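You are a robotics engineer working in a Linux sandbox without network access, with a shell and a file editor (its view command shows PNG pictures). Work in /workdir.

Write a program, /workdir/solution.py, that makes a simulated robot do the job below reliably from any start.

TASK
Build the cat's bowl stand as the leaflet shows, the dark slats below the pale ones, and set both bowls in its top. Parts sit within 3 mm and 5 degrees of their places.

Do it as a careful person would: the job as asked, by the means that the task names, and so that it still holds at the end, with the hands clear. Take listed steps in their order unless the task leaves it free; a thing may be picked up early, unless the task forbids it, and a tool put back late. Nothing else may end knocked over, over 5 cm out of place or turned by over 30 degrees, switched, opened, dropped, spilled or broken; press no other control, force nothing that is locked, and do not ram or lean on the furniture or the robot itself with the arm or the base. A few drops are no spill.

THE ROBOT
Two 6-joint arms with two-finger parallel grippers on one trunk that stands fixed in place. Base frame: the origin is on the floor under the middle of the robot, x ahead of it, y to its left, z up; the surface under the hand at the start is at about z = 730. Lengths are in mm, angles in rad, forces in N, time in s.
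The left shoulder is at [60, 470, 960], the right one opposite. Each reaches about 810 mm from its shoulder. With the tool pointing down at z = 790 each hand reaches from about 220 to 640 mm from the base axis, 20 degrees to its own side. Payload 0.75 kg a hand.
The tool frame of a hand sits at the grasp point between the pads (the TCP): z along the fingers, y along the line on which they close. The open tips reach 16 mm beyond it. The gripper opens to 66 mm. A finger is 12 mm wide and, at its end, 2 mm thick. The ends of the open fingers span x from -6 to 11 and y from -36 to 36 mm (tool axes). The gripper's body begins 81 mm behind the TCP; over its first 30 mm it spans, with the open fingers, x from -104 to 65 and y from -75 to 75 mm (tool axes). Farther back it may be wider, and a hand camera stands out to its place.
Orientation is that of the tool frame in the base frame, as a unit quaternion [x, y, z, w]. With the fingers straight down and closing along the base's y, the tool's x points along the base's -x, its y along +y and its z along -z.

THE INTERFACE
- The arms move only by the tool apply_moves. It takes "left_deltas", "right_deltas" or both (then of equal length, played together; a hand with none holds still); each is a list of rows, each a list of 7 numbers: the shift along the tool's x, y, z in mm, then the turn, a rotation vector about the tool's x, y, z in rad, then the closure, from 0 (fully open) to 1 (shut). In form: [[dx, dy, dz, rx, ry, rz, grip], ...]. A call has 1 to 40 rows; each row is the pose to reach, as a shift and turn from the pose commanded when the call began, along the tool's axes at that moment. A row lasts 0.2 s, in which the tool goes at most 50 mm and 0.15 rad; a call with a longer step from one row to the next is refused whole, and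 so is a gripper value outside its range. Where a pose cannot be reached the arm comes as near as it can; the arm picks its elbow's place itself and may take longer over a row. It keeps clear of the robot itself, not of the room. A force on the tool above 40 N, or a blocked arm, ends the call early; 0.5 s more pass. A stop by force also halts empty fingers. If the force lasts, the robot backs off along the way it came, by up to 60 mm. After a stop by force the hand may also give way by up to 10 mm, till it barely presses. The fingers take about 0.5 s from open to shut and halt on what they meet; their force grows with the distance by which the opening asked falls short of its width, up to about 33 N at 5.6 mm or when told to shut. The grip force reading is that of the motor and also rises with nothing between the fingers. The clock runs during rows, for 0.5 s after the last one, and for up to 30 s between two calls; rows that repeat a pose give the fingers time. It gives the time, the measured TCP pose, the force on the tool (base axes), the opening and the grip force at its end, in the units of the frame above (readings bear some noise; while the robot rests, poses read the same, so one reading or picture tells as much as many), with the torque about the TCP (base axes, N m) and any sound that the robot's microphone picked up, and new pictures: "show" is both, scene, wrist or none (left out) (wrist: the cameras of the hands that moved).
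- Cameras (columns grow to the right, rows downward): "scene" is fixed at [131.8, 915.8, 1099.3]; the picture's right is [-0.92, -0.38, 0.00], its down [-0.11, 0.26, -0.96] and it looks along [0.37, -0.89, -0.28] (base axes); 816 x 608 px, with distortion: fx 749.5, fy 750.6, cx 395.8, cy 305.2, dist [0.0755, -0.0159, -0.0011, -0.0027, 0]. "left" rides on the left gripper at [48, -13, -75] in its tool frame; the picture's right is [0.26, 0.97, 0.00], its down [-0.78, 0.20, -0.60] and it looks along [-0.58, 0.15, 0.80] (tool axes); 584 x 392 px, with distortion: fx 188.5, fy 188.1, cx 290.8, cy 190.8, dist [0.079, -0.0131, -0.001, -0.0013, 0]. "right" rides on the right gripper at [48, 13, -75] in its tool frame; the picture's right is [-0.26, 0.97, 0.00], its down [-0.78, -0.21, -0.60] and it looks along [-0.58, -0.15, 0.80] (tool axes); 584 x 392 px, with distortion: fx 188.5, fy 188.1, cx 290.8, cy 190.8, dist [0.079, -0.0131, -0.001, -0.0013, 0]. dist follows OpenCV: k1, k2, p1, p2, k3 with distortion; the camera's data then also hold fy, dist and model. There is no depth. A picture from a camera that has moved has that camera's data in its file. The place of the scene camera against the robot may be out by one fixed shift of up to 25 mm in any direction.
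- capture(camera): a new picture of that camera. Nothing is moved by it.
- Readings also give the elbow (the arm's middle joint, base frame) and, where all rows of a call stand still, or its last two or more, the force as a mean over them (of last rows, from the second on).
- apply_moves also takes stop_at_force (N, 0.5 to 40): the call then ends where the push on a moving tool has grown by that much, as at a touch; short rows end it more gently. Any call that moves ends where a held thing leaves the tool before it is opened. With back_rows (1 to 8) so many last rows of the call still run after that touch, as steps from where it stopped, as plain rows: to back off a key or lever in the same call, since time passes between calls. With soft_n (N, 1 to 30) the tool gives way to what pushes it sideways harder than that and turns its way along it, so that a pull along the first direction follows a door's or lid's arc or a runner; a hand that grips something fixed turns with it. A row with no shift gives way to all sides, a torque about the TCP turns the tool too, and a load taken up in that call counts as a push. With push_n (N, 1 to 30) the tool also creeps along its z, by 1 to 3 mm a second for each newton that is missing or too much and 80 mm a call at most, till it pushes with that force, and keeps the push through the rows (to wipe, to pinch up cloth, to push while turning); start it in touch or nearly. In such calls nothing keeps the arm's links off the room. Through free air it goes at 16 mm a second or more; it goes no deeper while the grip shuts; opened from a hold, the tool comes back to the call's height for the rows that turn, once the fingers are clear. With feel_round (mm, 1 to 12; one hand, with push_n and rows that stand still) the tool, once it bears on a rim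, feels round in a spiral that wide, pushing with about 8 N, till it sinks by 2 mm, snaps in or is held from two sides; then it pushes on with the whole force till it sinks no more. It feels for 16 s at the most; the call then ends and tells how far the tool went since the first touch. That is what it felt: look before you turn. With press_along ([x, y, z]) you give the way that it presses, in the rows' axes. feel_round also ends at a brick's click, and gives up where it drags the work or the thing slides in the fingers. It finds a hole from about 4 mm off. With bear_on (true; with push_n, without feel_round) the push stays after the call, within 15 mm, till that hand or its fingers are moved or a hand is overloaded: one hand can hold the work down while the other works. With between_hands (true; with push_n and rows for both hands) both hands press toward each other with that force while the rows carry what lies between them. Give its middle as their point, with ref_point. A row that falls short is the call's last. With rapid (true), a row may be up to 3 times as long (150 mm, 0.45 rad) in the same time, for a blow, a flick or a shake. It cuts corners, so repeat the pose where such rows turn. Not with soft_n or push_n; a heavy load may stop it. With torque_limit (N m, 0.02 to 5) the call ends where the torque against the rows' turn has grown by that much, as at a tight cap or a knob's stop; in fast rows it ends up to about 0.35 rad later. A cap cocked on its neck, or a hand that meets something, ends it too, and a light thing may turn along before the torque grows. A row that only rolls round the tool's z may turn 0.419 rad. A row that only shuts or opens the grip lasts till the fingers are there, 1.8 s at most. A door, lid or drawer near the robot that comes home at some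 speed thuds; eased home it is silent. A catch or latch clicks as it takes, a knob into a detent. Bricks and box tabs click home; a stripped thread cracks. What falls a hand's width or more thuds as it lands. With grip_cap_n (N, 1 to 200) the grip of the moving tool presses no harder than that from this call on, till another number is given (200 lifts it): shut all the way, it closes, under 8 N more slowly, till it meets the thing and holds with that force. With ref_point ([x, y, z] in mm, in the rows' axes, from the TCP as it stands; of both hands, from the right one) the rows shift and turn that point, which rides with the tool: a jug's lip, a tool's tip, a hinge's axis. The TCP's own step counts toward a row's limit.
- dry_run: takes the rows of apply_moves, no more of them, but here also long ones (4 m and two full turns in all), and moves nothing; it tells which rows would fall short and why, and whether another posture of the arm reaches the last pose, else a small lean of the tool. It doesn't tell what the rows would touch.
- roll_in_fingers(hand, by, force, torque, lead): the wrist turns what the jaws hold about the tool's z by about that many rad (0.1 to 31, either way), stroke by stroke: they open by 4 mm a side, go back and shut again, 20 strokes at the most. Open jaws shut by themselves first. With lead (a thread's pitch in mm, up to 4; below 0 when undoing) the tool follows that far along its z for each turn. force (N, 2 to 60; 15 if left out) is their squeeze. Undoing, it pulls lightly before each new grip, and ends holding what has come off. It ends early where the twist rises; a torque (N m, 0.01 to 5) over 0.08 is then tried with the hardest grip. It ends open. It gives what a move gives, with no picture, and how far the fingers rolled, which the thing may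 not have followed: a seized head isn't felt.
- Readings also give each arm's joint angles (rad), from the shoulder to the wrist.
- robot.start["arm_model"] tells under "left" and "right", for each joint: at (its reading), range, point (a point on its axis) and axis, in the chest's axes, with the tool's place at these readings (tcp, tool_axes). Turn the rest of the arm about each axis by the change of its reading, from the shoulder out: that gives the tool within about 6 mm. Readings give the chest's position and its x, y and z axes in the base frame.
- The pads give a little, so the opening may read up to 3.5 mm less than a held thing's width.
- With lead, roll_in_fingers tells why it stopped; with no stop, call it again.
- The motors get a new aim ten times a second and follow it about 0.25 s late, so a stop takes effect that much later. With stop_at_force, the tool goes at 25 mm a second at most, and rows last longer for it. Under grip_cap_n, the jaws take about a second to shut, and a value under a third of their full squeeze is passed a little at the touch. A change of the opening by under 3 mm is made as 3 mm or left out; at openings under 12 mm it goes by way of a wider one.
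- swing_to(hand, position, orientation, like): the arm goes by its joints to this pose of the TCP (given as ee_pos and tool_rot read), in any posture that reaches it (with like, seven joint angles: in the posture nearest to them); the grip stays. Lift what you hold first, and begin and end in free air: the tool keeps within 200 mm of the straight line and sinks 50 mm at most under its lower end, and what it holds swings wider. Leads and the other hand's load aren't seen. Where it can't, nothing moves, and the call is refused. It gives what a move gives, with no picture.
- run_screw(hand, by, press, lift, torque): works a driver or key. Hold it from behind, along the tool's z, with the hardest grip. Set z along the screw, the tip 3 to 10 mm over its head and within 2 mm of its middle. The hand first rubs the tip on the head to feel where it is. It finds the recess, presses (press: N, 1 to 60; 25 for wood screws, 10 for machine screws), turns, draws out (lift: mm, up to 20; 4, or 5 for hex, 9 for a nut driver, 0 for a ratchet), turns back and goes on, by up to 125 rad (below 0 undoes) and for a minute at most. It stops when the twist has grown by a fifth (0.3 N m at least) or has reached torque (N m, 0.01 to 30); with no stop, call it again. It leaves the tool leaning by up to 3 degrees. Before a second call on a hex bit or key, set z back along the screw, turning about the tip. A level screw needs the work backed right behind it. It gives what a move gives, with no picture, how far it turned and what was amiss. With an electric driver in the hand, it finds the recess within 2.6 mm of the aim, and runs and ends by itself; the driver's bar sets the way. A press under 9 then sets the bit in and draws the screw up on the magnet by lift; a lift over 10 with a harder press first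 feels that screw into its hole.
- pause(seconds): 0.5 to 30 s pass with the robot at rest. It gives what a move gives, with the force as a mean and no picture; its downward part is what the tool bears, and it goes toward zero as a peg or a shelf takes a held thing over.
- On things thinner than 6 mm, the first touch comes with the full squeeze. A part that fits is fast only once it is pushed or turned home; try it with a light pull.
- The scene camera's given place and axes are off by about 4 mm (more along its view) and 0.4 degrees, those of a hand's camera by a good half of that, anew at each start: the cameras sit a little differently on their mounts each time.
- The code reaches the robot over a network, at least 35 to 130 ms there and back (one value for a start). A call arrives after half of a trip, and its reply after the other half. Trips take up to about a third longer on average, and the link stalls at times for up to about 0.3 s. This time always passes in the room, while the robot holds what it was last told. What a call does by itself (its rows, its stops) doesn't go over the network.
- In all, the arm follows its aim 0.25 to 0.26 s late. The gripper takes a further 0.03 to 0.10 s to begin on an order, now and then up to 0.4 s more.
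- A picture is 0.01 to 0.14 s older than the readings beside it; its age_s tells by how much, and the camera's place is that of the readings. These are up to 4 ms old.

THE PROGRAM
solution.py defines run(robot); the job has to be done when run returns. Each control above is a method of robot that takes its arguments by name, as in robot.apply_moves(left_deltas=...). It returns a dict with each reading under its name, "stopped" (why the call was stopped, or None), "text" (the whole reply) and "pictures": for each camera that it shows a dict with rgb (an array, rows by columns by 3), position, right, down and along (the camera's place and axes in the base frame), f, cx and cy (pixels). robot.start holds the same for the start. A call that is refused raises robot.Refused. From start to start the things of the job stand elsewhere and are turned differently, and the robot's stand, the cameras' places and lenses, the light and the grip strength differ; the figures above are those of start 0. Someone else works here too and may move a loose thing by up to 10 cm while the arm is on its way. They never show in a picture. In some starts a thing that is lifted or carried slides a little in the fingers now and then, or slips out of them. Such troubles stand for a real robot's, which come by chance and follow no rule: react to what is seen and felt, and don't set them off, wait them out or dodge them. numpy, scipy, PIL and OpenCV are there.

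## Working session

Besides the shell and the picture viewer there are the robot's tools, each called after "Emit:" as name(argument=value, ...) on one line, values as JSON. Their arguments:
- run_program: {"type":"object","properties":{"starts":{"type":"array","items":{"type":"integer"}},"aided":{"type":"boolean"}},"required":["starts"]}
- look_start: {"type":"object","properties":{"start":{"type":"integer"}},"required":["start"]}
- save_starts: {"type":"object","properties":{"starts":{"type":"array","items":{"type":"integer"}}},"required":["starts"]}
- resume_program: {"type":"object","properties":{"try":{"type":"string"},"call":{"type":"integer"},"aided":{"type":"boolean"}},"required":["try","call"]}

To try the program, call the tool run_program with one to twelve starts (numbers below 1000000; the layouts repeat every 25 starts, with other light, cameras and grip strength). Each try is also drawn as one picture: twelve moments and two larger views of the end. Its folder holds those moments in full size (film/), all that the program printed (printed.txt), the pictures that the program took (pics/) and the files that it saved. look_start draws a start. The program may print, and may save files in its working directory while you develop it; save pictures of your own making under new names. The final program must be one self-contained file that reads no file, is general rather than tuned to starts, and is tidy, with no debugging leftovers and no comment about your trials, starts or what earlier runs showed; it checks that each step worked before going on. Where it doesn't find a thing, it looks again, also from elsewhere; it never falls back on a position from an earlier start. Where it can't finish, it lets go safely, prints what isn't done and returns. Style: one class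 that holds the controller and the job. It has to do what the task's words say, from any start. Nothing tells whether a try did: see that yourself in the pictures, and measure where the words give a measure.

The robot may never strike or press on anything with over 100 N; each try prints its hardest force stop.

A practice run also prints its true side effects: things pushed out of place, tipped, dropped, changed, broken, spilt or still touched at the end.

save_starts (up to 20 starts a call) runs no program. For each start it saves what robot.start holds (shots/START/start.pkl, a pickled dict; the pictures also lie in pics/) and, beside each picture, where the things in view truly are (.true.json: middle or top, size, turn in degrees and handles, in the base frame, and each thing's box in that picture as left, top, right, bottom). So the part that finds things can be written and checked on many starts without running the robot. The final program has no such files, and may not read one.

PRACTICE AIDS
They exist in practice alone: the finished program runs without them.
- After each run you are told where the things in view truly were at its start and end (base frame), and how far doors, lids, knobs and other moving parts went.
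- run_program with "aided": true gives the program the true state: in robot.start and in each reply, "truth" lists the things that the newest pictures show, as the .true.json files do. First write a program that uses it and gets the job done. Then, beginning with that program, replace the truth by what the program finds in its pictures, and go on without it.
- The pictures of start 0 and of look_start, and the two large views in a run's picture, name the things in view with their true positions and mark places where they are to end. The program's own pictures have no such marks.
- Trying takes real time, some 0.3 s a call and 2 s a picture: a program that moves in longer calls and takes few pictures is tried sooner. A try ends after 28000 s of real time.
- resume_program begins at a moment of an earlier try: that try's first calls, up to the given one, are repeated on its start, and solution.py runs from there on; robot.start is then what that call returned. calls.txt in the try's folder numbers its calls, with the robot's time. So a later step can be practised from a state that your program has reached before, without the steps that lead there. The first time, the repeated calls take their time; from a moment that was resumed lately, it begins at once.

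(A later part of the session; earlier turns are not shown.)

```bash
cd /workdir; ls; ls dev; wc -l dev/*.py | tail -60
```

```text
dev
pics
runs
shots
solution.py
start0
v
__pycache__
ba.py
bench.py
build.py
cache.py
dbg.py
ed.py
endtruth.py
exp1.py
exp2.py
exp3.py
find.py
geo.py
head.txt
job.py
lowstat.py
mksnap.py
mont.py
old
ovs.py
par.sh
plan.py
rig.py
see.py
slips.py
sm.py
snap.py
stand.py
stand013.py
t10.py
t11.py
t12.py
t13.py
t14.py
t15.py
t16.py
t17.py
t18.py
t19.py
t20.py
t21.py
t22.py
t23.py
t24.py
t25.py
t26.py
t27.py
t28.py
t29.py
t3.py
t30.py
t31.py
t32.py
t33.py
t34.py
t6.py
t9.py
tr.py
tracer.py
vis.py
work.py
    75 dev/ba.py
    59 dev/bench.py
    14 dev/build.py
    33 dev/cache.py
    22 dev/dbg.py
     4 dev/ed.py
    10 dev/endtruth.py
    22 dev/exp1.py
    19 dev/exp2.py
    35 dev/exp3.py
   127 dev/find.py
   121 dev/geo.py
   255 dev/job.py
    18 dev/lowstat.py
     6 dev/mksnap.py
    13 dev/mont.py
    13 dev/ovs.py
    95 dev/plan.py
    44 dev/rig.py
   215 dev/see.py
    31 dev/slips.py
    16 dev/sm.py
    29 dev/snap.py
  1803 dev/stand.py
  1717 dev/stand013.py
    15 dev/t10.py
    21 dev/t11.py
    32 dev/t12.py
     6 dev/t13.py
    26 dev/t14.py
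    10 dev/t15.py
    26 dev/t16.py
     6 dev/t17.py
    19 dev/t18.py
    16 dev/t19.py
    27 dev/t20.py
     8 dev/t21.py
    11 dev/t22.py
    17 dev/t23.py
     8 dev/t24.py
    21 dev/t25.py
     7 dev/t26.py
    17 dev/t27.py
    14 dev/t28.py
    44 dev/t29.py
    36 dev/t3.py
    12 dev/t30.py
     7 dev/t31.py
     6 dev/t32.py
    15 dev/t33.py
    15 dev/t34.py
    46 dev/t6.py
    11 dev/t9.py
    12 dev/tr.py
   105 dev/tracer.py
   685 dev/vis.py
   295 dev/work.py
  6392 total
```

```bash
cd /workdir/dev; cat geo.py vis.py
```

```text
import numpy as np
from scipy.spatial.transform import Rotation

# ---------------------------------------------------------------- rigid motions

EX, EY, EZ = np.eye(3)
rad = np.radians


def unit(v):
    v = np.asarray(v, float)
    return v / np.maximum(np.linalg.norm(v, axis=-1, keepdims=True), 1e-12)


def turn(vector):
    """Rotation matrices of rotation vectors."""
    vector = np.asarray(vector, float)
    return Rotation.from_rotvec(vector.reshape(-1, 3)).as_matrix().reshape(vector.shape + (3,))


def turn_of(matrix):
    """Rotation vectors of rotation matrices (or of poses)."""
    matrix = np.asarray(matrix)[..., :3, :3]
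    return Rotation.from_matrix(matrix.reshape(-1, 3, 3)).as_rotvec().reshape(matrix.shape[:-1])


def pose(place=(0, 0, 0), axes=np.eye(3)):
    """4 x 4 poses from places and rotation matrices."""
    place, axes = np.asarray(place, float), np.asarray(axes, float)
    out = np.zeros(np.broadcast_shapes(place.shape[:-1], axes.shape[:-2]) + (4, 4))
    out[..., :3, :3], out[..., :3, 3], out[..., 3, 3] = axes, place, 1.0
    return out


def spin(axis, angle):
    """Poses that only turn about an axis through the origin."""
    return pose(axes=turn(np.multiply.outer(angle, axis)))


def inverse(T):
    back = np.swapaxes(T[..., :3, :3], -1, -2)
    return pose(-(back @ T[..., :3, 3:])[..., 0], back)


def carry(T, points):
    """Points (n, 3) of a frame, in the frame that the pose T is given in."""
    return points @ np.swapaxes(T[..., :3, :3], -1, -2) + T[..., None, :3, 3]


def nudge(T, step):
    """T shifted by step[:3] and turned about its own origin by step[3:], both in outer axes."""
    step = np.asarray(step, float)
    return pose(T[..., :3, 3] + step[..., :3], turn(step[..., 3:]) @ T[..., :3, :3])


def gap(A, B):
    """The step that nudges B onto A."""
    return np.concatenate([A[..., :3, 3] - B[..., :3, 3],
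                           turn_of(A[..., :3, :3] @ np.swapaxes(B[..., :3, :3], -1, -2))], -1)


def shifted(T, shift):
    return pose(T[..., :3, 3] + shift, T[..., :3, :3])


def among(item, items):
    return any(item is other for other in items)


def skew(v):
    return np.cross(np.eye(3), v)


# ---------------------------------------------------------------- arm kinematics
# Joints: waist, shoulder, elbow, forearm roll, wrist pitch, wrist roll. With all
# six at zero the arm points straight up.

JOINT_AXES = np.array([EZ, EY, EY, EZ, EY, EZ])


def link_poses(arm, q):
    """Poses of the six joints' frames and of the tool, (..., 7, 4, 4)."""
    q = np.asarray(q, float)
    lengths = [0, 0, arm.upper, 0, arm.fore, 0]
    T, out = pose(arm.shoulder), []
    for j in range(6):
        T = T @ pose(lengths[j] * EZ) @ spin(JOINT_AXES[j], q[..., j])
        out.append(T)
    return np.stack(out + [T @ pose(arm.tool * EZ)], -3)


def tool_pose(arm, q):
    return link_poses(arm, q)[..., 6, :, :]


def jacobian(arm, q):
    """Shift and turn of the tool for each joint's turn, (..., 6, 6)."""
    links = link_poses(arm, q)
    axes = (links[..., :6, :3, :3] @ JOINT_AXES[..., None])[..., 0]
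    lever = links[..., 6:, :3, 3] - links[..., :6, :3, 3]
    return np.swapaxes(np.concatenate([np.cross(axes, lever), axes], -1), -1, -2)


def joints_for(arm, T, least_bend=0.0):
    """Elbow-up joint angles for tool poses, and the wrist's distance from the shoulder."""
    wrist = T[..., :3, 3] - arm.tool * T[..., :3, 2] - arm.shoulder
    span = np.linalg.norm(wrist, axis=-1)
    waist = np.arctan2(wrist[..., 1], wrist[..., 0])
    elbow = np.arccos(np.clip((span ** 2 - arm.upper ** 2 - arm.fore ** 2) / (2 * arm.upper * arm.fore),
                              -1, np.cos(least_bend)))
    shoulder = np.arccos(wrist[..., 2] / span) - np.arctan2(arm.fore * np.sin(elbow),
                                                            arm.upper + arm.fore * np.cos(elbow))
    W = inverse(spin(EZ, waist) @ spin(EY, shoulder + elbow)) @ T
    return np.stack([waist, shoulder, elbow, np.arctan2(W[..., 1, 2], W[..., 0, 2]),
                     np.arccos(np.clip(W[..., 2, 2], -1, 1)),
                     np.arctan2(W[..., 2, 1], -W[..., 2, 0])], -1), span


def tool_at(place, heading=0.0, lean=0.0):
    """Tool pointing down, then leaned toward the heading; its camera trails behind."""
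    return pose(place) @ spin(EZ, heading) @ spin(EY, np.pi - np.asarray(lean))
from types import SimpleNamespace as Record
import cv2
from scipy.spatial import cKDTree
from geo import *

# ---------------------------------------------------------------- shapes
# A shape has boxes (what it hides), hulls (what it may touch) and edges (what a camera sees
# of it). An edge is a row of its two ends and the outward normals of the faces that meet at it.


def box(x, y, z):
    return np.array([x, y, z], float).T


def outline_edges(corners, z, side=1):
    """Edges round a level face that looks up (side 1) or down; a hole runs clockwise."""
    a = np.column_stack([corners, np.full(len(corners), z)])
    b = np.roll(a, -1, 0)
    return np.stack([a, b, np.tile(side * EZ, (len(a), 1)), unit(np.cross(b - a, EZ))], 1)


def upright_edges(corners, low, high):
    ring = outline_edges(corners, low)
    return np.stack([ring[:, 0], ring[:, 0] + (high - low) * EZ, ring[:, 3], np.roll(ring[:, 3], 1, 0)], 1)


def prism_edges(corners, low, high):
    return np.concatenate([outline_edges(corners, high), outline_edges(corners, low, -1),
                           upright_edges(corners, low, high)])


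def rectangle(x, y, at=(0, 0)):
    return np.array([[x, y], [-x, y], [-x, -y], [x, -y]]) + at


def circle(radius, at=(0, 0), count=48):
    angle = np.arange(count) * 2 * np.pi / count
    return radius * np.column_stack([np.cos(angle), np.sin(angle)]) + at


def box_points(span, spacing=1e3):
    """Points on the faces of a box; its corners, if they may lie far apart."""
    grid = np.stack(np.meshgrid(*[np.linspace(a, b, int((b - a) / spacing) + 2) for a, b in span.T]), -1).reshape(-1, 3)
    return grid[(grid[:, None] == span).any((1, 2))]


def make_shape(name, kind, boxes, edges, hulls=None, bevel=0.0):
    pieces, lines = [], []
    for line, (a, b, first, second) in enumerate(np.concatenate(edges) if edges else ()):
        cuts = np.linspace(a, b, int(np.ceil(np.linalg.norm(b - a) / 32)) + 1)
        pieces += [(p, q, first, second) for p, q in zip(cuts, cuts[1:])]
        lines += [line] * (len(cuts) - 1)
    boxes = np.array(boxes)
    return Record(name=name, kind=kind, bevel=bevel, boxes=boxes, edges=np.array(pieces), lines=np.array(lines),
                  hulls=hulls or [box_points(b) for b in boxes],
                  bounds=np.array([boxes[:, 0].min(0), boxes[:, 1].max(0)]),
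                  points=np.vstack(hulls or [box_points(b, 14) for b in boxes]))


def board_shape(name, kind, x, y, z, holes=(), bevel=0.0):
    """A slab about its middle, with half sizes x, y, z and holes in its upper face."""
    return make_shape(name, kind, [box((-x, x), (-y, y), (-z, z))],
                      [prism_edges(rectangle(x, y), -z, z)] + [outline_edges(h[::-1], z) for h in holes], bevel=bevel)


def leg_shape(half=14.0, tenon=8.0, groove=4.6, body=32.0, end=47.0, chamfer=2.4):
    """Upright about its middle, with the grooves in its +x and +y faces."""
    section = np.array([(half, half), (groove, half), (groove, tenon), (-groove, tenon), (-groove, half),
                        (-half, half), (-half, -half), (half, -half), (half, -groove), (tenon, -groove),
                        (tenon, groove), (half, groove)])
    square, tip, length = rectangle(tenon, tenon), rectangle(tenon - chamfer, tenon - chamfer), (-body, body)
    edges = prism_edges(section, -body, body)
    flush = np.isclose(np.abs(edges[:, :2, :2]).max((1, 2)), tenon) & (edges[:, 0, 2] == edges[:, 1, 2])
    return make_shape('leg', 'orange',
                      [box((-half, tenon), (-half, tenon), length), box((tenon, half), (-half, -groove), length),
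                       box((-half, -groove), (tenon, half), length), box((groove, half), (groove, half), length),
                       box((-tenon, tenon), (-tenon, tenon), (chamfer - end, end - chamfer)),
                       box((chamfer - tenon, tenon - chamfer), (chamfer - tenon, tenon - chamfer), (-end, end))],
                      [edges[~flush], upright_edges(square, body, end - chamfer), upright_edges(square, chamfer - end, -body),
                       outline_edges(square, end - chamfer), outline_edges(square, chamfer - end, -1),
                       outline_edges(tip, end), outline_edges(tip, -end, -1)],
                      [box_points(box((-half, half), (-half, half), (z, z + 8))) for z in np.arange(-body, body, 8)] +
                      [box_points(box((-tenon, tenon), (-tenon, tenon), z)) for z in ((-end, -body), (body, end))])


def bowl_shape(outer=57.3, inner=47.8, bead=1.4, base=39.0, height=39.0):
    """About the middle of its flange, round which a bead runs."""
    return make_shape('bowl', 'steel',
                      [box((-x, x), (-y, y), (-height, -1)) for x, y in ((base, 18), (18, base), (31, 31))],
                      [outline_edges(circle(outer), bead), outline_edges(circle(inner)[::-1], 0)],
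                      [np.vstack([outline_edges(circle(outer), bead)[:, 0], outline_edges(circle(base), -height)[:, 0]])])


def solid(*boxes):
    """A shape that only hides and hinders."""
    return make_shape('link', 'plain', [box(*b) for b in boxes], [])


def thing(shape, place):
    return Record(shape=shape, pose=place, seat=None, support=np.zeros((1, 2)))


# The kit, in mm. The long sides of plinth, top, rack, slats and panels run along their y.
CORNERS = rectangle(60.0, 140.0)
BOWL_HOLES = np.array([(0, -66.0), (0, 66.0)])
RACK_HOLES = np.array([(0, y) for y in (-108.0, -36.0, 36.0, 108.0)])
PLINTH = board_shape('plinth', 'pale', 80, 160, 10, [rectangle(8.4, 8.4, at) for at in CORNERS])
TOP = board_shape('top', 'pale', 80, 160, 8,
                  [rectangle(8.7, 8.7, at) for at in CORNERS] + [circle(52.8, at) for at in BOWL_HOLES])
RACK = board_shape('rack', 'pale', 20, 135, 8, [rectangle(9.2, 9.2, at) for at in RACK_HOLES])
LEG = leg_shape()
PALE_SLAT = board_shape('pale slat', 'pale', 4, 130.5, 16, bevel=1.2)
DARK_SLAT = board_shape('dark slat', 'dark', 4, 130.5, 16, bevel=1.5)
PANEL = board_shape('end panel', 'pale', 4, 50.5, 31.5, bevel=1.2)
BOWL = bowl_shape()
KIT = ((PLINTH, 1), (RACK, 1), (TOP, 1), (LEG, 4), (DARK_SLAT, 2), (PALE_SLAT, 2), (PANEL, 2), (BOWL, 2))
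# How each may rest: the height of its upper face, its attitude, and how far its place and turn may be off.
UPRIGHT = np.eye(4)
RESTS = {'plinth': [(23, UPRIGHT, (4, 4, 0.5), (0.2, 0.2, 2))],
         'rack': [(16, UPRIGHT, (4, 4, 1), (0.3, 0.3, 2))],
         'top': [(34, UPRIGHT, (4, 4, 2), (1, 1, 2))],
         'pale slat': [(31, UPRIGHT, (2.5, 10, 1.5), (0.7, 1.5, 1.5))],
         'dark slat': [(31, UPRIGHT, (2.5, 10, 1.5), (0.7, 1.5, 1.5))],
         'end panel': [(62, UPRIGHT, (2.5, 5, 1.5), (1, 2, 3))],
         'bowl': [(40.5, UPRIGHT, (6, 6, 5), (10, 10, 0.1))]}


def resting_doubt(body):
    """How far a body that was found may be off, given that it rests on something."""
    if body.shape is LEG:
        return spread(3, 5)
    return spread(*RESTS[body.shape.name][0][2:], body.pose)


def doubt_of(body, distance):
    """The covariance of a body whose corners may be off by about this distance."""
    half = np.ptp(body.shape.points, axis=0) / 2
    return spread(distance, np.degrees(distance / np.maximum(np.sqrt(half @ half - half ** 2), 35)), body.pose)


def overlap(first, second):
    """Whether two bodies would fill the same space."""
    for a, b in ((first, second), (second, first)):
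        inner = carry(inverse(b.pose) @ a.pose, a.shape.points * 0.7 + a.shape.bounds.mean(0) * 0.3)[:, None]
        if ((inner > b.shape.boxes[:, 0]) & (inner < b.shape.boxes[:, 1])).all(2).any(1).mean() > 0.1:
            return True
    return False


# ---------------------------------------------------------------- cameras

def camera_pose(picture):
    axes = np.column_stack([picture['right'], picture['down'], picture['along']])
    return pose(picture['position'], Rotation.from_matrix(axes).as_matrix())


def project(view, points):
    """Pixels of points given in the camera's frame; far outside for what it cannot see."""
    k1, k2, p1, p2, k3 = view.dist
    depth = np.maximum(points[..., 2], 1.0)
    x, y = points[..., 0] / depth, points[..., 1] / depth
    r2 = x * x + y * y
    gain = 1 + r2 * (k1 + r2 * (k2 + r2 * k3))
    u = view.f[0] * (x * gain + 2 * p1 * x * y + p2 * (r2 + 2 * x * x)) + view.centre[0]
    v = view.f[1] * (y * gain + 2 * p2 * x * y + p1 * (r2 + 2 * y * y)) + view.centre[1]
    hidden = (r2 > view.field) | (points[..., 2] < 5)
    return np.stack([np.where(hidden, -1e3, u), np.where(hidden, -1e3, v)], -1)


def pixels(view, points):
    """Pixels of points given in the world."""
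    camera = view.pose @ view.mount
    return project(view, (points - camera[:3, 3]) @ camera[:3, :3])


def sample(image, at):
    """Interpolated values at pixels (..., 2); zero outside the picture."""
    flat = at.reshape(-1, 2).astype(np.float32)
    padded = np.concatenate([flat, np.zeros((-len(flat) % 1024, 2), np.float32)]).reshape(-1, 1024, 2)
    if not len(flat):
        return np.zeros(at.shape[:-1] + image.shape[2:], image.dtype)
    values = cv2.remap(image, padded, None, cv2.INTER_LINEAR)
    return values.reshape((-1,) + image.shape[2:])[:len(flat)].reshape(at.shape[:-1] + image.shape[2:])


def make_view(picture, place, mount=np.eye(4)):
    rgb = np.asarray(picture['rgb'], np.float32)
    f, centre = (picture['f'], picture.get('fy', picture['f'])), (picture['cx'], picture['cy'])
    free = np.zeros(rgb.shape[:2], np.float32)
    free[3:-3, 3:-3] = 1
    return Record(rgb=rgb, f=f, centre=centre, dist=np.asarray(picture.get('dist', np.zeros(5)), float),
                  field=1.15 * (centre[0] ** 2 + centre[1] ** 2) / f[0] ** 2, pose=place, mount=mount, free=free,
                  robot=[])


def blocked(eye, points, bodies, margin=0.35):
    """Which points are hidden from the eye by the bodies' boxes (shrunk by the margin)."""
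    hidden = np.zeros(len(points), bool)
    for body in bodies:
        back = inverse(body.pose)
        start = carry(back, eye[None])[0]
        way = carry(back, points) - start
        way = 1 / np.where(np.abs(way) < 1e-6, 1e-6, way)
        rows = np.flatnonzero(~hidden)
        for k, boxes in enumerate((body.shape.bounds[None], body.shape.boxes)):
            low = (boxes[:, None, 0] + margin - start) * way[rows]
            high = (boxes[:, None, 1] - margin - start) * way[rows]
            enter, leave = np.minimum(low, high).max(2), np.maximum(low, high).min(2)
            rows = rows[((enter < leave) & (enter < 1) & (leave > 0)).any(0)]
            if not len(rows):
                break
        hidden[rows] = True
    return hidden
< truncated lines 335-523 >
...n the
    picture. Returns a closeness from 0 to 1 and whether the point is in the picture.
    """
    distances = edge_distances(view)
    local = local.astype(np.float32)
    at = project(view, carry(local, points.astype(np.float32)))
    way = project(view, carry(local, (points + outward).astype(np.float32))) - at
    bins = np.round(np.arctan2(-way[..., 0], way[..., 1]) * 8 / np.pi).astype(int) % 16
    u = np.clip(at[..., 0] + 0.5, 0, view.free.shape[1] - 1).astype(int)
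    v = np.clip(at[..., 1] + 0.5, 0, view.free.shape[0] - 1).astype(int)
    distance = np.minimum(distances[bins, v, u], np.where(signed, 255, distances[bins ^ 8, v, u]))
    seen = view.free[v, u] > 0
    return seen / (1 + (distance / np.float32(4 * width)) ** 2), seen


def template(view, body, blockers=(), most=160):
    """The body's visible edge points, as match takes them."""
    found = edge_points(view, body, blockers)
    rows = np.unique(np.linspace(0, len(found.at) - 1, min(most, len(found.at))).astype(int))
    points, ends = found.points[rows], body.shape.edges[found.row[rows]]
    along = 0.5 * unit(ends[:, 1] - ends[:, 0])
    way = pixels(view, carry(body.pose, points + along)) - found.at[rows]
    along *= np.sign(np.sum(way[:, ::-1] * (1, -1) * found.across[rows], 1))[:, None]
    return points, along, found.lit[rows] & (body.shape.kind == 'pale')


def anneal(score, covariance, widths, count=600):
    """The step with the best score(steps, width), by sampling ever nearer to the best ones."""
    random = np.random.default_rng(0)
    information = np.linalg.pinv(covariance)
    best = random.multivariate_normal(np.zeros(len(covariance)), covariance, count, method='eigh')
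    best[0] = 0
    for width in widths:
        scatter = np.cov(best.T) * 0.4 + covariance * 1e-4
        steps = np.vstack([best, best[random.integers(len(best), size=count)] +
                           random.multivariate_normal(np.zeros(len(covariance)), scatter, count, method='eigh')])
        scores = score(steps, width) - 0.5 * np.einsum('ni,ij,nj->n', steps, information, steps)
        best = steps[np.argsort(-scores)[:count // 15]]
    return best[0]


def aim(view, bodies, covariance, widths=(8, 6, 5, 4, 3, 2.5, 2, 1.5)):
    """Roughly find the pose of a view, near where it is believed to be, from known bodies."""
    parts = [(body, template(view, body, bodies, 120)) for body in bodies]
    points = np.vstack([carry(body.pose, part[0]) for body, part in parts])
    along = np.vstack([part[1] @ body.pose[:3, :3].T for body, part in parts])
    signed = np.concatenate([part[2] for _, part in parts])

    def score(steps, width):
        near, seen = match(view, inverse(nudge(view.pose, steps) @ view.mount), points, along, signed, width)
        return np.sum(near + 0.35 * ~seen, 1)

    if len(points):
        view.pose = nudge(view.pose, anneal(score, covariance, widths))


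def sweep(views, shape, height, area, yaws, count, cell=2.5, width=2.0, attitude=np.eye(4)):
    """The likeliest poses of a shape that rests with its upper face level at this height, best first."""
    xs, ys = np.arange(*area[0], cell), np.arange(*area[1], cell)
    grid = np.stack(np.meshgrid(xs, ys, [height], indexing='ij'), -1).reshape(-1, 3).astype(np.float32)
    near, seen = np.zeros((16, len(grid)), np.float32), np.zeros(len(grid), np.float32)
    for view in views:
        at = pixels(view, grid)
        rows = np.flatnonzero(sample(view.free, at) > 0.99)
        at = at[rows]
        dx, dy = (pixels(view, grid[rows] + way) - at for way in (EX, EY))
        u, v = np.round(at).astype(int).T
        sharp = np.minimum(np.sqrt(np.abs(dx[:, 0] * dy[:, 1] - dx[:, 1] * dy[:, 0])), 1)
        for k in range(16):
            way = np.cos(k * np.pi / 8) * dx + np.sin(k * np.pi / 8) * dy
            bins = np.round(np.arctan2(way[:, 0], -way[:, 1]) * 8 / np.pi).astype(int) % 16
            distance = edge_distances(view)[bins, v, u]
            if shape.kind != 'pale':
                distance = np.minimum(distance, edge_distances(view)[bins ^ 8, v, u])
            near[k, rows] += sharp / (1 + (distance / (4 * width)) ** 2)
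        seen[rows] += sharp
    pad = int(np.linalg.norm(shape.bounds[1]) / cell) + 2
    near = np.pad((near / (seen + 0.2)).reshape(16, len(xs), len(ys)), ((0, 0), (pad, pad), (pad, pad)))
    edges = carry(attitude, shape.edges)
    level = edges[:, :2, 2].max()
    edges = edges[(edges[:, :2, 2] > level - 2).all(1)]
    edges[:, :2] = np.where(np.einsum('ni,ni->n', np.cross(edges[:, 1] - edges[:, 0], EZ), edges[:, 2] + edges[:, 3])
                            [:, None, None] > 0, edges[:, :2], edges[:, 1::-1])
    along = edges[:, 1] - edges[:, 0]
    points = np.vstack([edges[:, 0] + share * along for share in (0.25, 0.75)])
    along = np.vstack([along, along])
    weights = np.sqrt(np.linalg.norm(along, axis=1))
    best, best_yaw = np.zeros((len(xs), len(ys)), np.float32), np.zeros((len(xs), len(ys)))
    for yaw in yaws:
        cells = np.round(carry(spin(EZ, yaw), points)[:, :2] / cell).astype(int) + pad
        bins = np.round((np.arctan2(along[:, 1], along[:, 0]) + yaw) * 8 / np.pi).astype(int) % 16
        total = np.zeros_like(best)
        for (i, j), k, weight in zip(cells, bins, (weights / weights.sum()).astype(np.float32)):
            total += weight * near[k, i:i + len(xs), j:j + len(ys)]
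        best_yaw[total > best] = yaw
        best = np.maximum(best, total)
    peaks = np.argwhere(best >= cv2.dilate(best, np.ones((9, 9), np.uint8)))
    peaks = peaks[np.argsort(-best[tuple(peaks.T)])[:count]]
    return [pose([xs[i], ys[j], height - level]) @ spin(EZ, best_yaw[i, j]) @ attitude for i, j in peaks]


def seek(views, body, covariance, blockers=(), widths=(5, 4, 3, 2.5, 2, 1.5), count=400):
    """Roughly move a body, within the covariance, to where the views show its edges."""
    parts = [(view, template(view, body, blockers, 90)) for view in views]

    def score(steps, width):
        poses, total = nudge(body.pose, steps), np.zeros(len(steps))
        for view, part in parts:
            if len(part[0]):
                near, seen = match(view, inverse(view.pose @ view.mount) @ poses, *part, width)
                total += np.sum(near + 0.35 * ~seen, 1)
        return total

    body.pose = nudge(body.pose, anneal(score, covariance, widths, count))


def best_views(views, body, count, blockers=()):
    """The views that show most of the body."""
    shown = np.array([len(edge_points(view, body, blockers).at) for view in views])
    return [views[k] for k in np.argsort(-shown)[:count] if shown[k] > 0.15 * shown.max()]


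def face_colour(views, body, blockers=()):
    """The median colour of a slab's upper face."""
    local = np.stack(np.meshgrid(*[np.linspace(-0.6, 0.6, 5)] * 3), -1).reshape(-1, 3)
    up = np.argmax(np.abs(body.pose[2, :3]))
    local[:, up] = np.sign(body.pose[2, up])
    points, colours = carry(body.pose, local * body.shape.bounds[1]), [np.zeros((1, 3))]
    for view in views:
        at = pixels(view, points)
        hidden = blocked((view.pose @ view.mount)[:3, 3], points, [b for b in blockers if b is not body] + view.robot)
        colours.append(sample(view.rgb, at)[(sample(view.free, at) > 0.99) & ~hidden])
    return np.median(np.vstack(colours), 0)


def orange(view):
    """Where the picture has the colour of the legs' wood."""
    if not hasattr(view, 'orange'):
        red, green, blue = np.log(cv2.GaussianBlur(view.rgb, (0, 0), 0.7) + 8).transpose(2, 0, 1)
        view.orange = (np.clip((red - green - 0.2) / 0.1, 0, 1) * np.clip((green - blue - 0.2) / 0.1, 0, 1)).astype(np.float32)
    return view.orange


def orange_rods(views, area, floor, count, blockers=(), cell=5.0):
    """Poses, with z along the rod, where the views agree on something orange of a leg's size."""
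    low = np.array([area[0][0], area[1][0], floor + 1])
    size = (np.array([area[0][1], area[1][1], floor + 125]) - low) // cell
    grid = (np.stack(np.indices(size.astype(int)), -1) * cell + low).astype(np.float32)
    votes, seen = np.zeros((2,) + grid.shape[:3], np.float32)
    sights = []
    for view in views:
        at = pixels(view, grid)
        free = sample(view.free, at) > 0.99
        sights.append((view, free, sample(orange(view), at) * free))
        votes += sights[-1][2]
    maybe = votes > 1.2
    for view, free, vote in sights:
        hidden = blocked((view.pose @ view.mount)[:3, 3], grid[maybe], list(blockers) + view.robot)
        seen[maybe] += np.where(hidden, vote[maybe], free[maybe])
    filled = np.clip((votes / (seen + 0.3) - 0.45) / 0.35, 0, 1) * maybe
    tilts = [(0, 0)] + [(tilt, heading) for tilt in (50, 64, 77, 90) for heading in range(0, 360 - 180 * (tilt == 90), 15)]
    turns = np.array([spin(EZ, rad(heading)) @ spin(EY, rad(tilt)) for tilt, heading in tilts])
    core = np.array([(*at, z) for z in np.linspace(-28, 28, 5) for at in circle(9, count=6)] + [(0, 0, -40), (0, 0, 40)] * 3)
    shell = np.array([(*at, z) for z in (-25, 0, 25) for at in circle(26, count=6)] + [(0, 0, -58), (0, 0, 58)] * 2)

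    def share(centres, points):
        cells = np.round((centres[:, None, None] + carry(turns, points) - low) / cell).astype(int)
        inside = ((cells >= 0) & (cells < size)).all(-1)
        return (filled[tuple(np.moveaxis(cells * inside[..., None], -1, 0))] * inside).mean(-1)

    def take_out(place):
        local = carry(inverse(place), grid)
        filled[(np.hypot(local[..., 0], local[..., 1]) < 24) & (np.abs(local[..., 2]) < 52)] = 0

    for body in blockers:
        if body.shape is LEG:
            take_out(body.pose)
    rods = []
    for _ in range(count):
        dense = uniform_filter(filled, 3)
        centres = grid[dense > max(0.75 * dense.max(), 0.25)]
        centres = centres[::len(centres) // 1200 + 1]
        if len(centres):
            score = share(centres, core) - 0.5 * share(centres, shell)
            i, k = np.unravel_index(np.argmax(score), score.shape)
            rods.append(shifted(turns[k], centres[i]))
            take_out(rods[-1])
    return rods


def agreement(body):
    """The share of the body's visible edges that the last fit found in the pictures."""
    tried, agreed = body.support.sum(0)
    return agreed / (tried + 3)


def merit(body):
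    """How much the pictures spoke for the body's pose in the last fit."""
    tried, agreed = body.support.sum(0)
    return agreed - 0.5 * tried


# ---------------------------------------------------------------- the gripper
# Sections of a finger: z, then its span in x and (outward from the pad) in y.

FINGER = np.array([(16, -3, 10, 0, 3), (-42, -19, 22, 5, 21), (-49, -21, 30, 6, 25), (-56, -23, 31, 7, 28),
                   (-61, -17, 23, 7, 27), (-81, -17, 23, 7, 27)], float)


def fingertip_shape(opening):
    """The outlines of both fingertips, as the hand's own camera sees them."""
    outline = np.array([(-8.65, 1.9, -4), (-1.65, 0.1, 16), (8.65, 0.1, 16), (11.95, 21.7, -14)]) + opening / 2 * EY
    edges = [(a, b, -EZ, EZ) for line in (outline, outline * (1, -1, 1)) for a, b in zip(line, line[1:])]
    return make_shape('fingertips', 'plain', [np.zeros((2, 3))], [edges])


def mask_fingers(view, opening, margin=2.0):
    """Mark the pixels that the hand's own fingers may cover as not free."""
    height, width = view.free.shape
    matrix = np.array([[view.f[0], 0, view.centre[0]], [0, view.f[1], view.centre[1]], [0, 0, 1]])
    grid = np.stack(np.meshgrid(np.arange(0, width + 8, 8.0), np.arange(0, height + 8, 8.0)), -1)
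    rays = cv2.undistortPoints(grid.reshape(-1, 1, 2), matrix, view.dist).reshape(grid.shape).astype(np.float32)
    rays = sample(rays, np.stack(np.meshgrid(np.arange(width), np.arange(height)), -1) / 8)
    canvas = np.ones((1000, 1000), np.float32)
    for side in (-1, 1):
        for pair in zip(FINGER, FINGER[1:]):
            corners = np.array([(x, side * (opening / 2 + y), z + margin * (z > 0))
                                for z, x0, x1, y0, y1 in pair
                                for x in (x0 - margin, x1 + margin) for y in (y0 - margin, y1 + margin)])
            local = carry(inverse(view.mount), corners)
            flat = local[:, :2] / np.maximum(local[:, 2:], 4) * 200 + 500
            cv2.fillConvexPoly(canvas, cv2.convexHull(np.round(flat).astype(np.int32)), 0)
    view.free *= sample(canvas, rays * 200 + 500) > 0.99


# Rail, the box on one side, the hand camera on the other, and the housing up to the wrist.
PALM = solid(((-28, 34), (-75, 75), (-111, -81)), ((-104, -28), (-28, 28), (-140, -81)),
             ((34, 65), (-27, 27), (-100, -66)), ((-32, 42), (-45, 45), (-225, -111)))
LINK = solid(((-45, 45), (-45, 45), (-30, 330)))
COLUMN = solid(((-90, 90), (-90, 90), (-300, 20)))


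def hand_points(opening):
    """Points all over the hand, in the tool's frame."""
    points = [PALM.points]
    for z in np.concatenate([np.arange(16, -12, -4), np.arange(-12, -81, -7)]):
        x0, x1, y0, y1 = (np.interp(-z, -FINGER[:, 0], FINGER[:, k]) for k in range(1, 5))
        points += [[(x, side * (opening / 2 + y), z)] for side in (-1, 1)
                   for x in np.linspace(x0, x1, int((x1 - x0) / 9) + 2) for y in np.linspace(y0, y1, int((y1 - y0) / 9) + 2)]
    return np.vstack(points)


def finger_shape(opening):
    """Both fingers as stacks of boxes."""
    boxes = []
    cuts = np.array([16, 8, 0, -12, -26, -42, -81])
    for high, low in zip(cuts, cuts[1:]):
        x0, x1, y0, y1 = (np.interp(-max(low + 2, -56), -FINGER[:, 0], FINGER[:, k]) for k in range(1, 5))
        boxes += [((x0, x1), sorted(side * (opening / 2 + np.array([y0 / 2, y1]))), (low, high)) for side in (-1, 1)]
    return solid(*boxes)


# ---------------------------------------------------------------- room to move
# A relief holds, for each square millimetre of the bench, the height of what stands there.

RELIEF_CORNER, RELIEF_SIZE = np.array([0, -800]), (1000, 1700)


def relief(things, ground, margin):
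    """The things drawn over the ground's relief, all widened by the margin."""
    heights = np.zeros(RELIEF_SIZE, np.float32)
    hulls = [carry(item.pose, hull) for item in things for hull in item.shape.hulls]
    for hull in sorted(hulls, key=lambda hull: hull[:, 2].max()):
        outline = cv2.convexHull(np.round(16 * (hull[:, :2] - RELIEF_CORNER))[:, ::-1].astype(np.int32))
        cv2.fillConvexPoly(heights, outline, hull[:, 2].max(), cv2.LINE_8, 4)
    kernel = cv2.getStructuringElement(cv2.MORPH_ELLIPSE if margin < 6 else cv2.MORPH_RECT, (2 * margin + 1,) * 2)
    return cv2.dilate(np.maximum(heights, ground), kernel)


def headroom(heights, poses, points):
    """For each pose, how far the lowest of its points stays above the relief."""
    world = carry(poses.astype(np.float32), points.astype(np.float32))
    i, j = (np.clip(world[..., k] - RELIEF_CORNER[k] + 0.5, 0, RELIEF_SIZE[k] - 1).astype(int) for k in (0, 1))
    return (world[..., 2] - heights[i, j]).min(-1)
```

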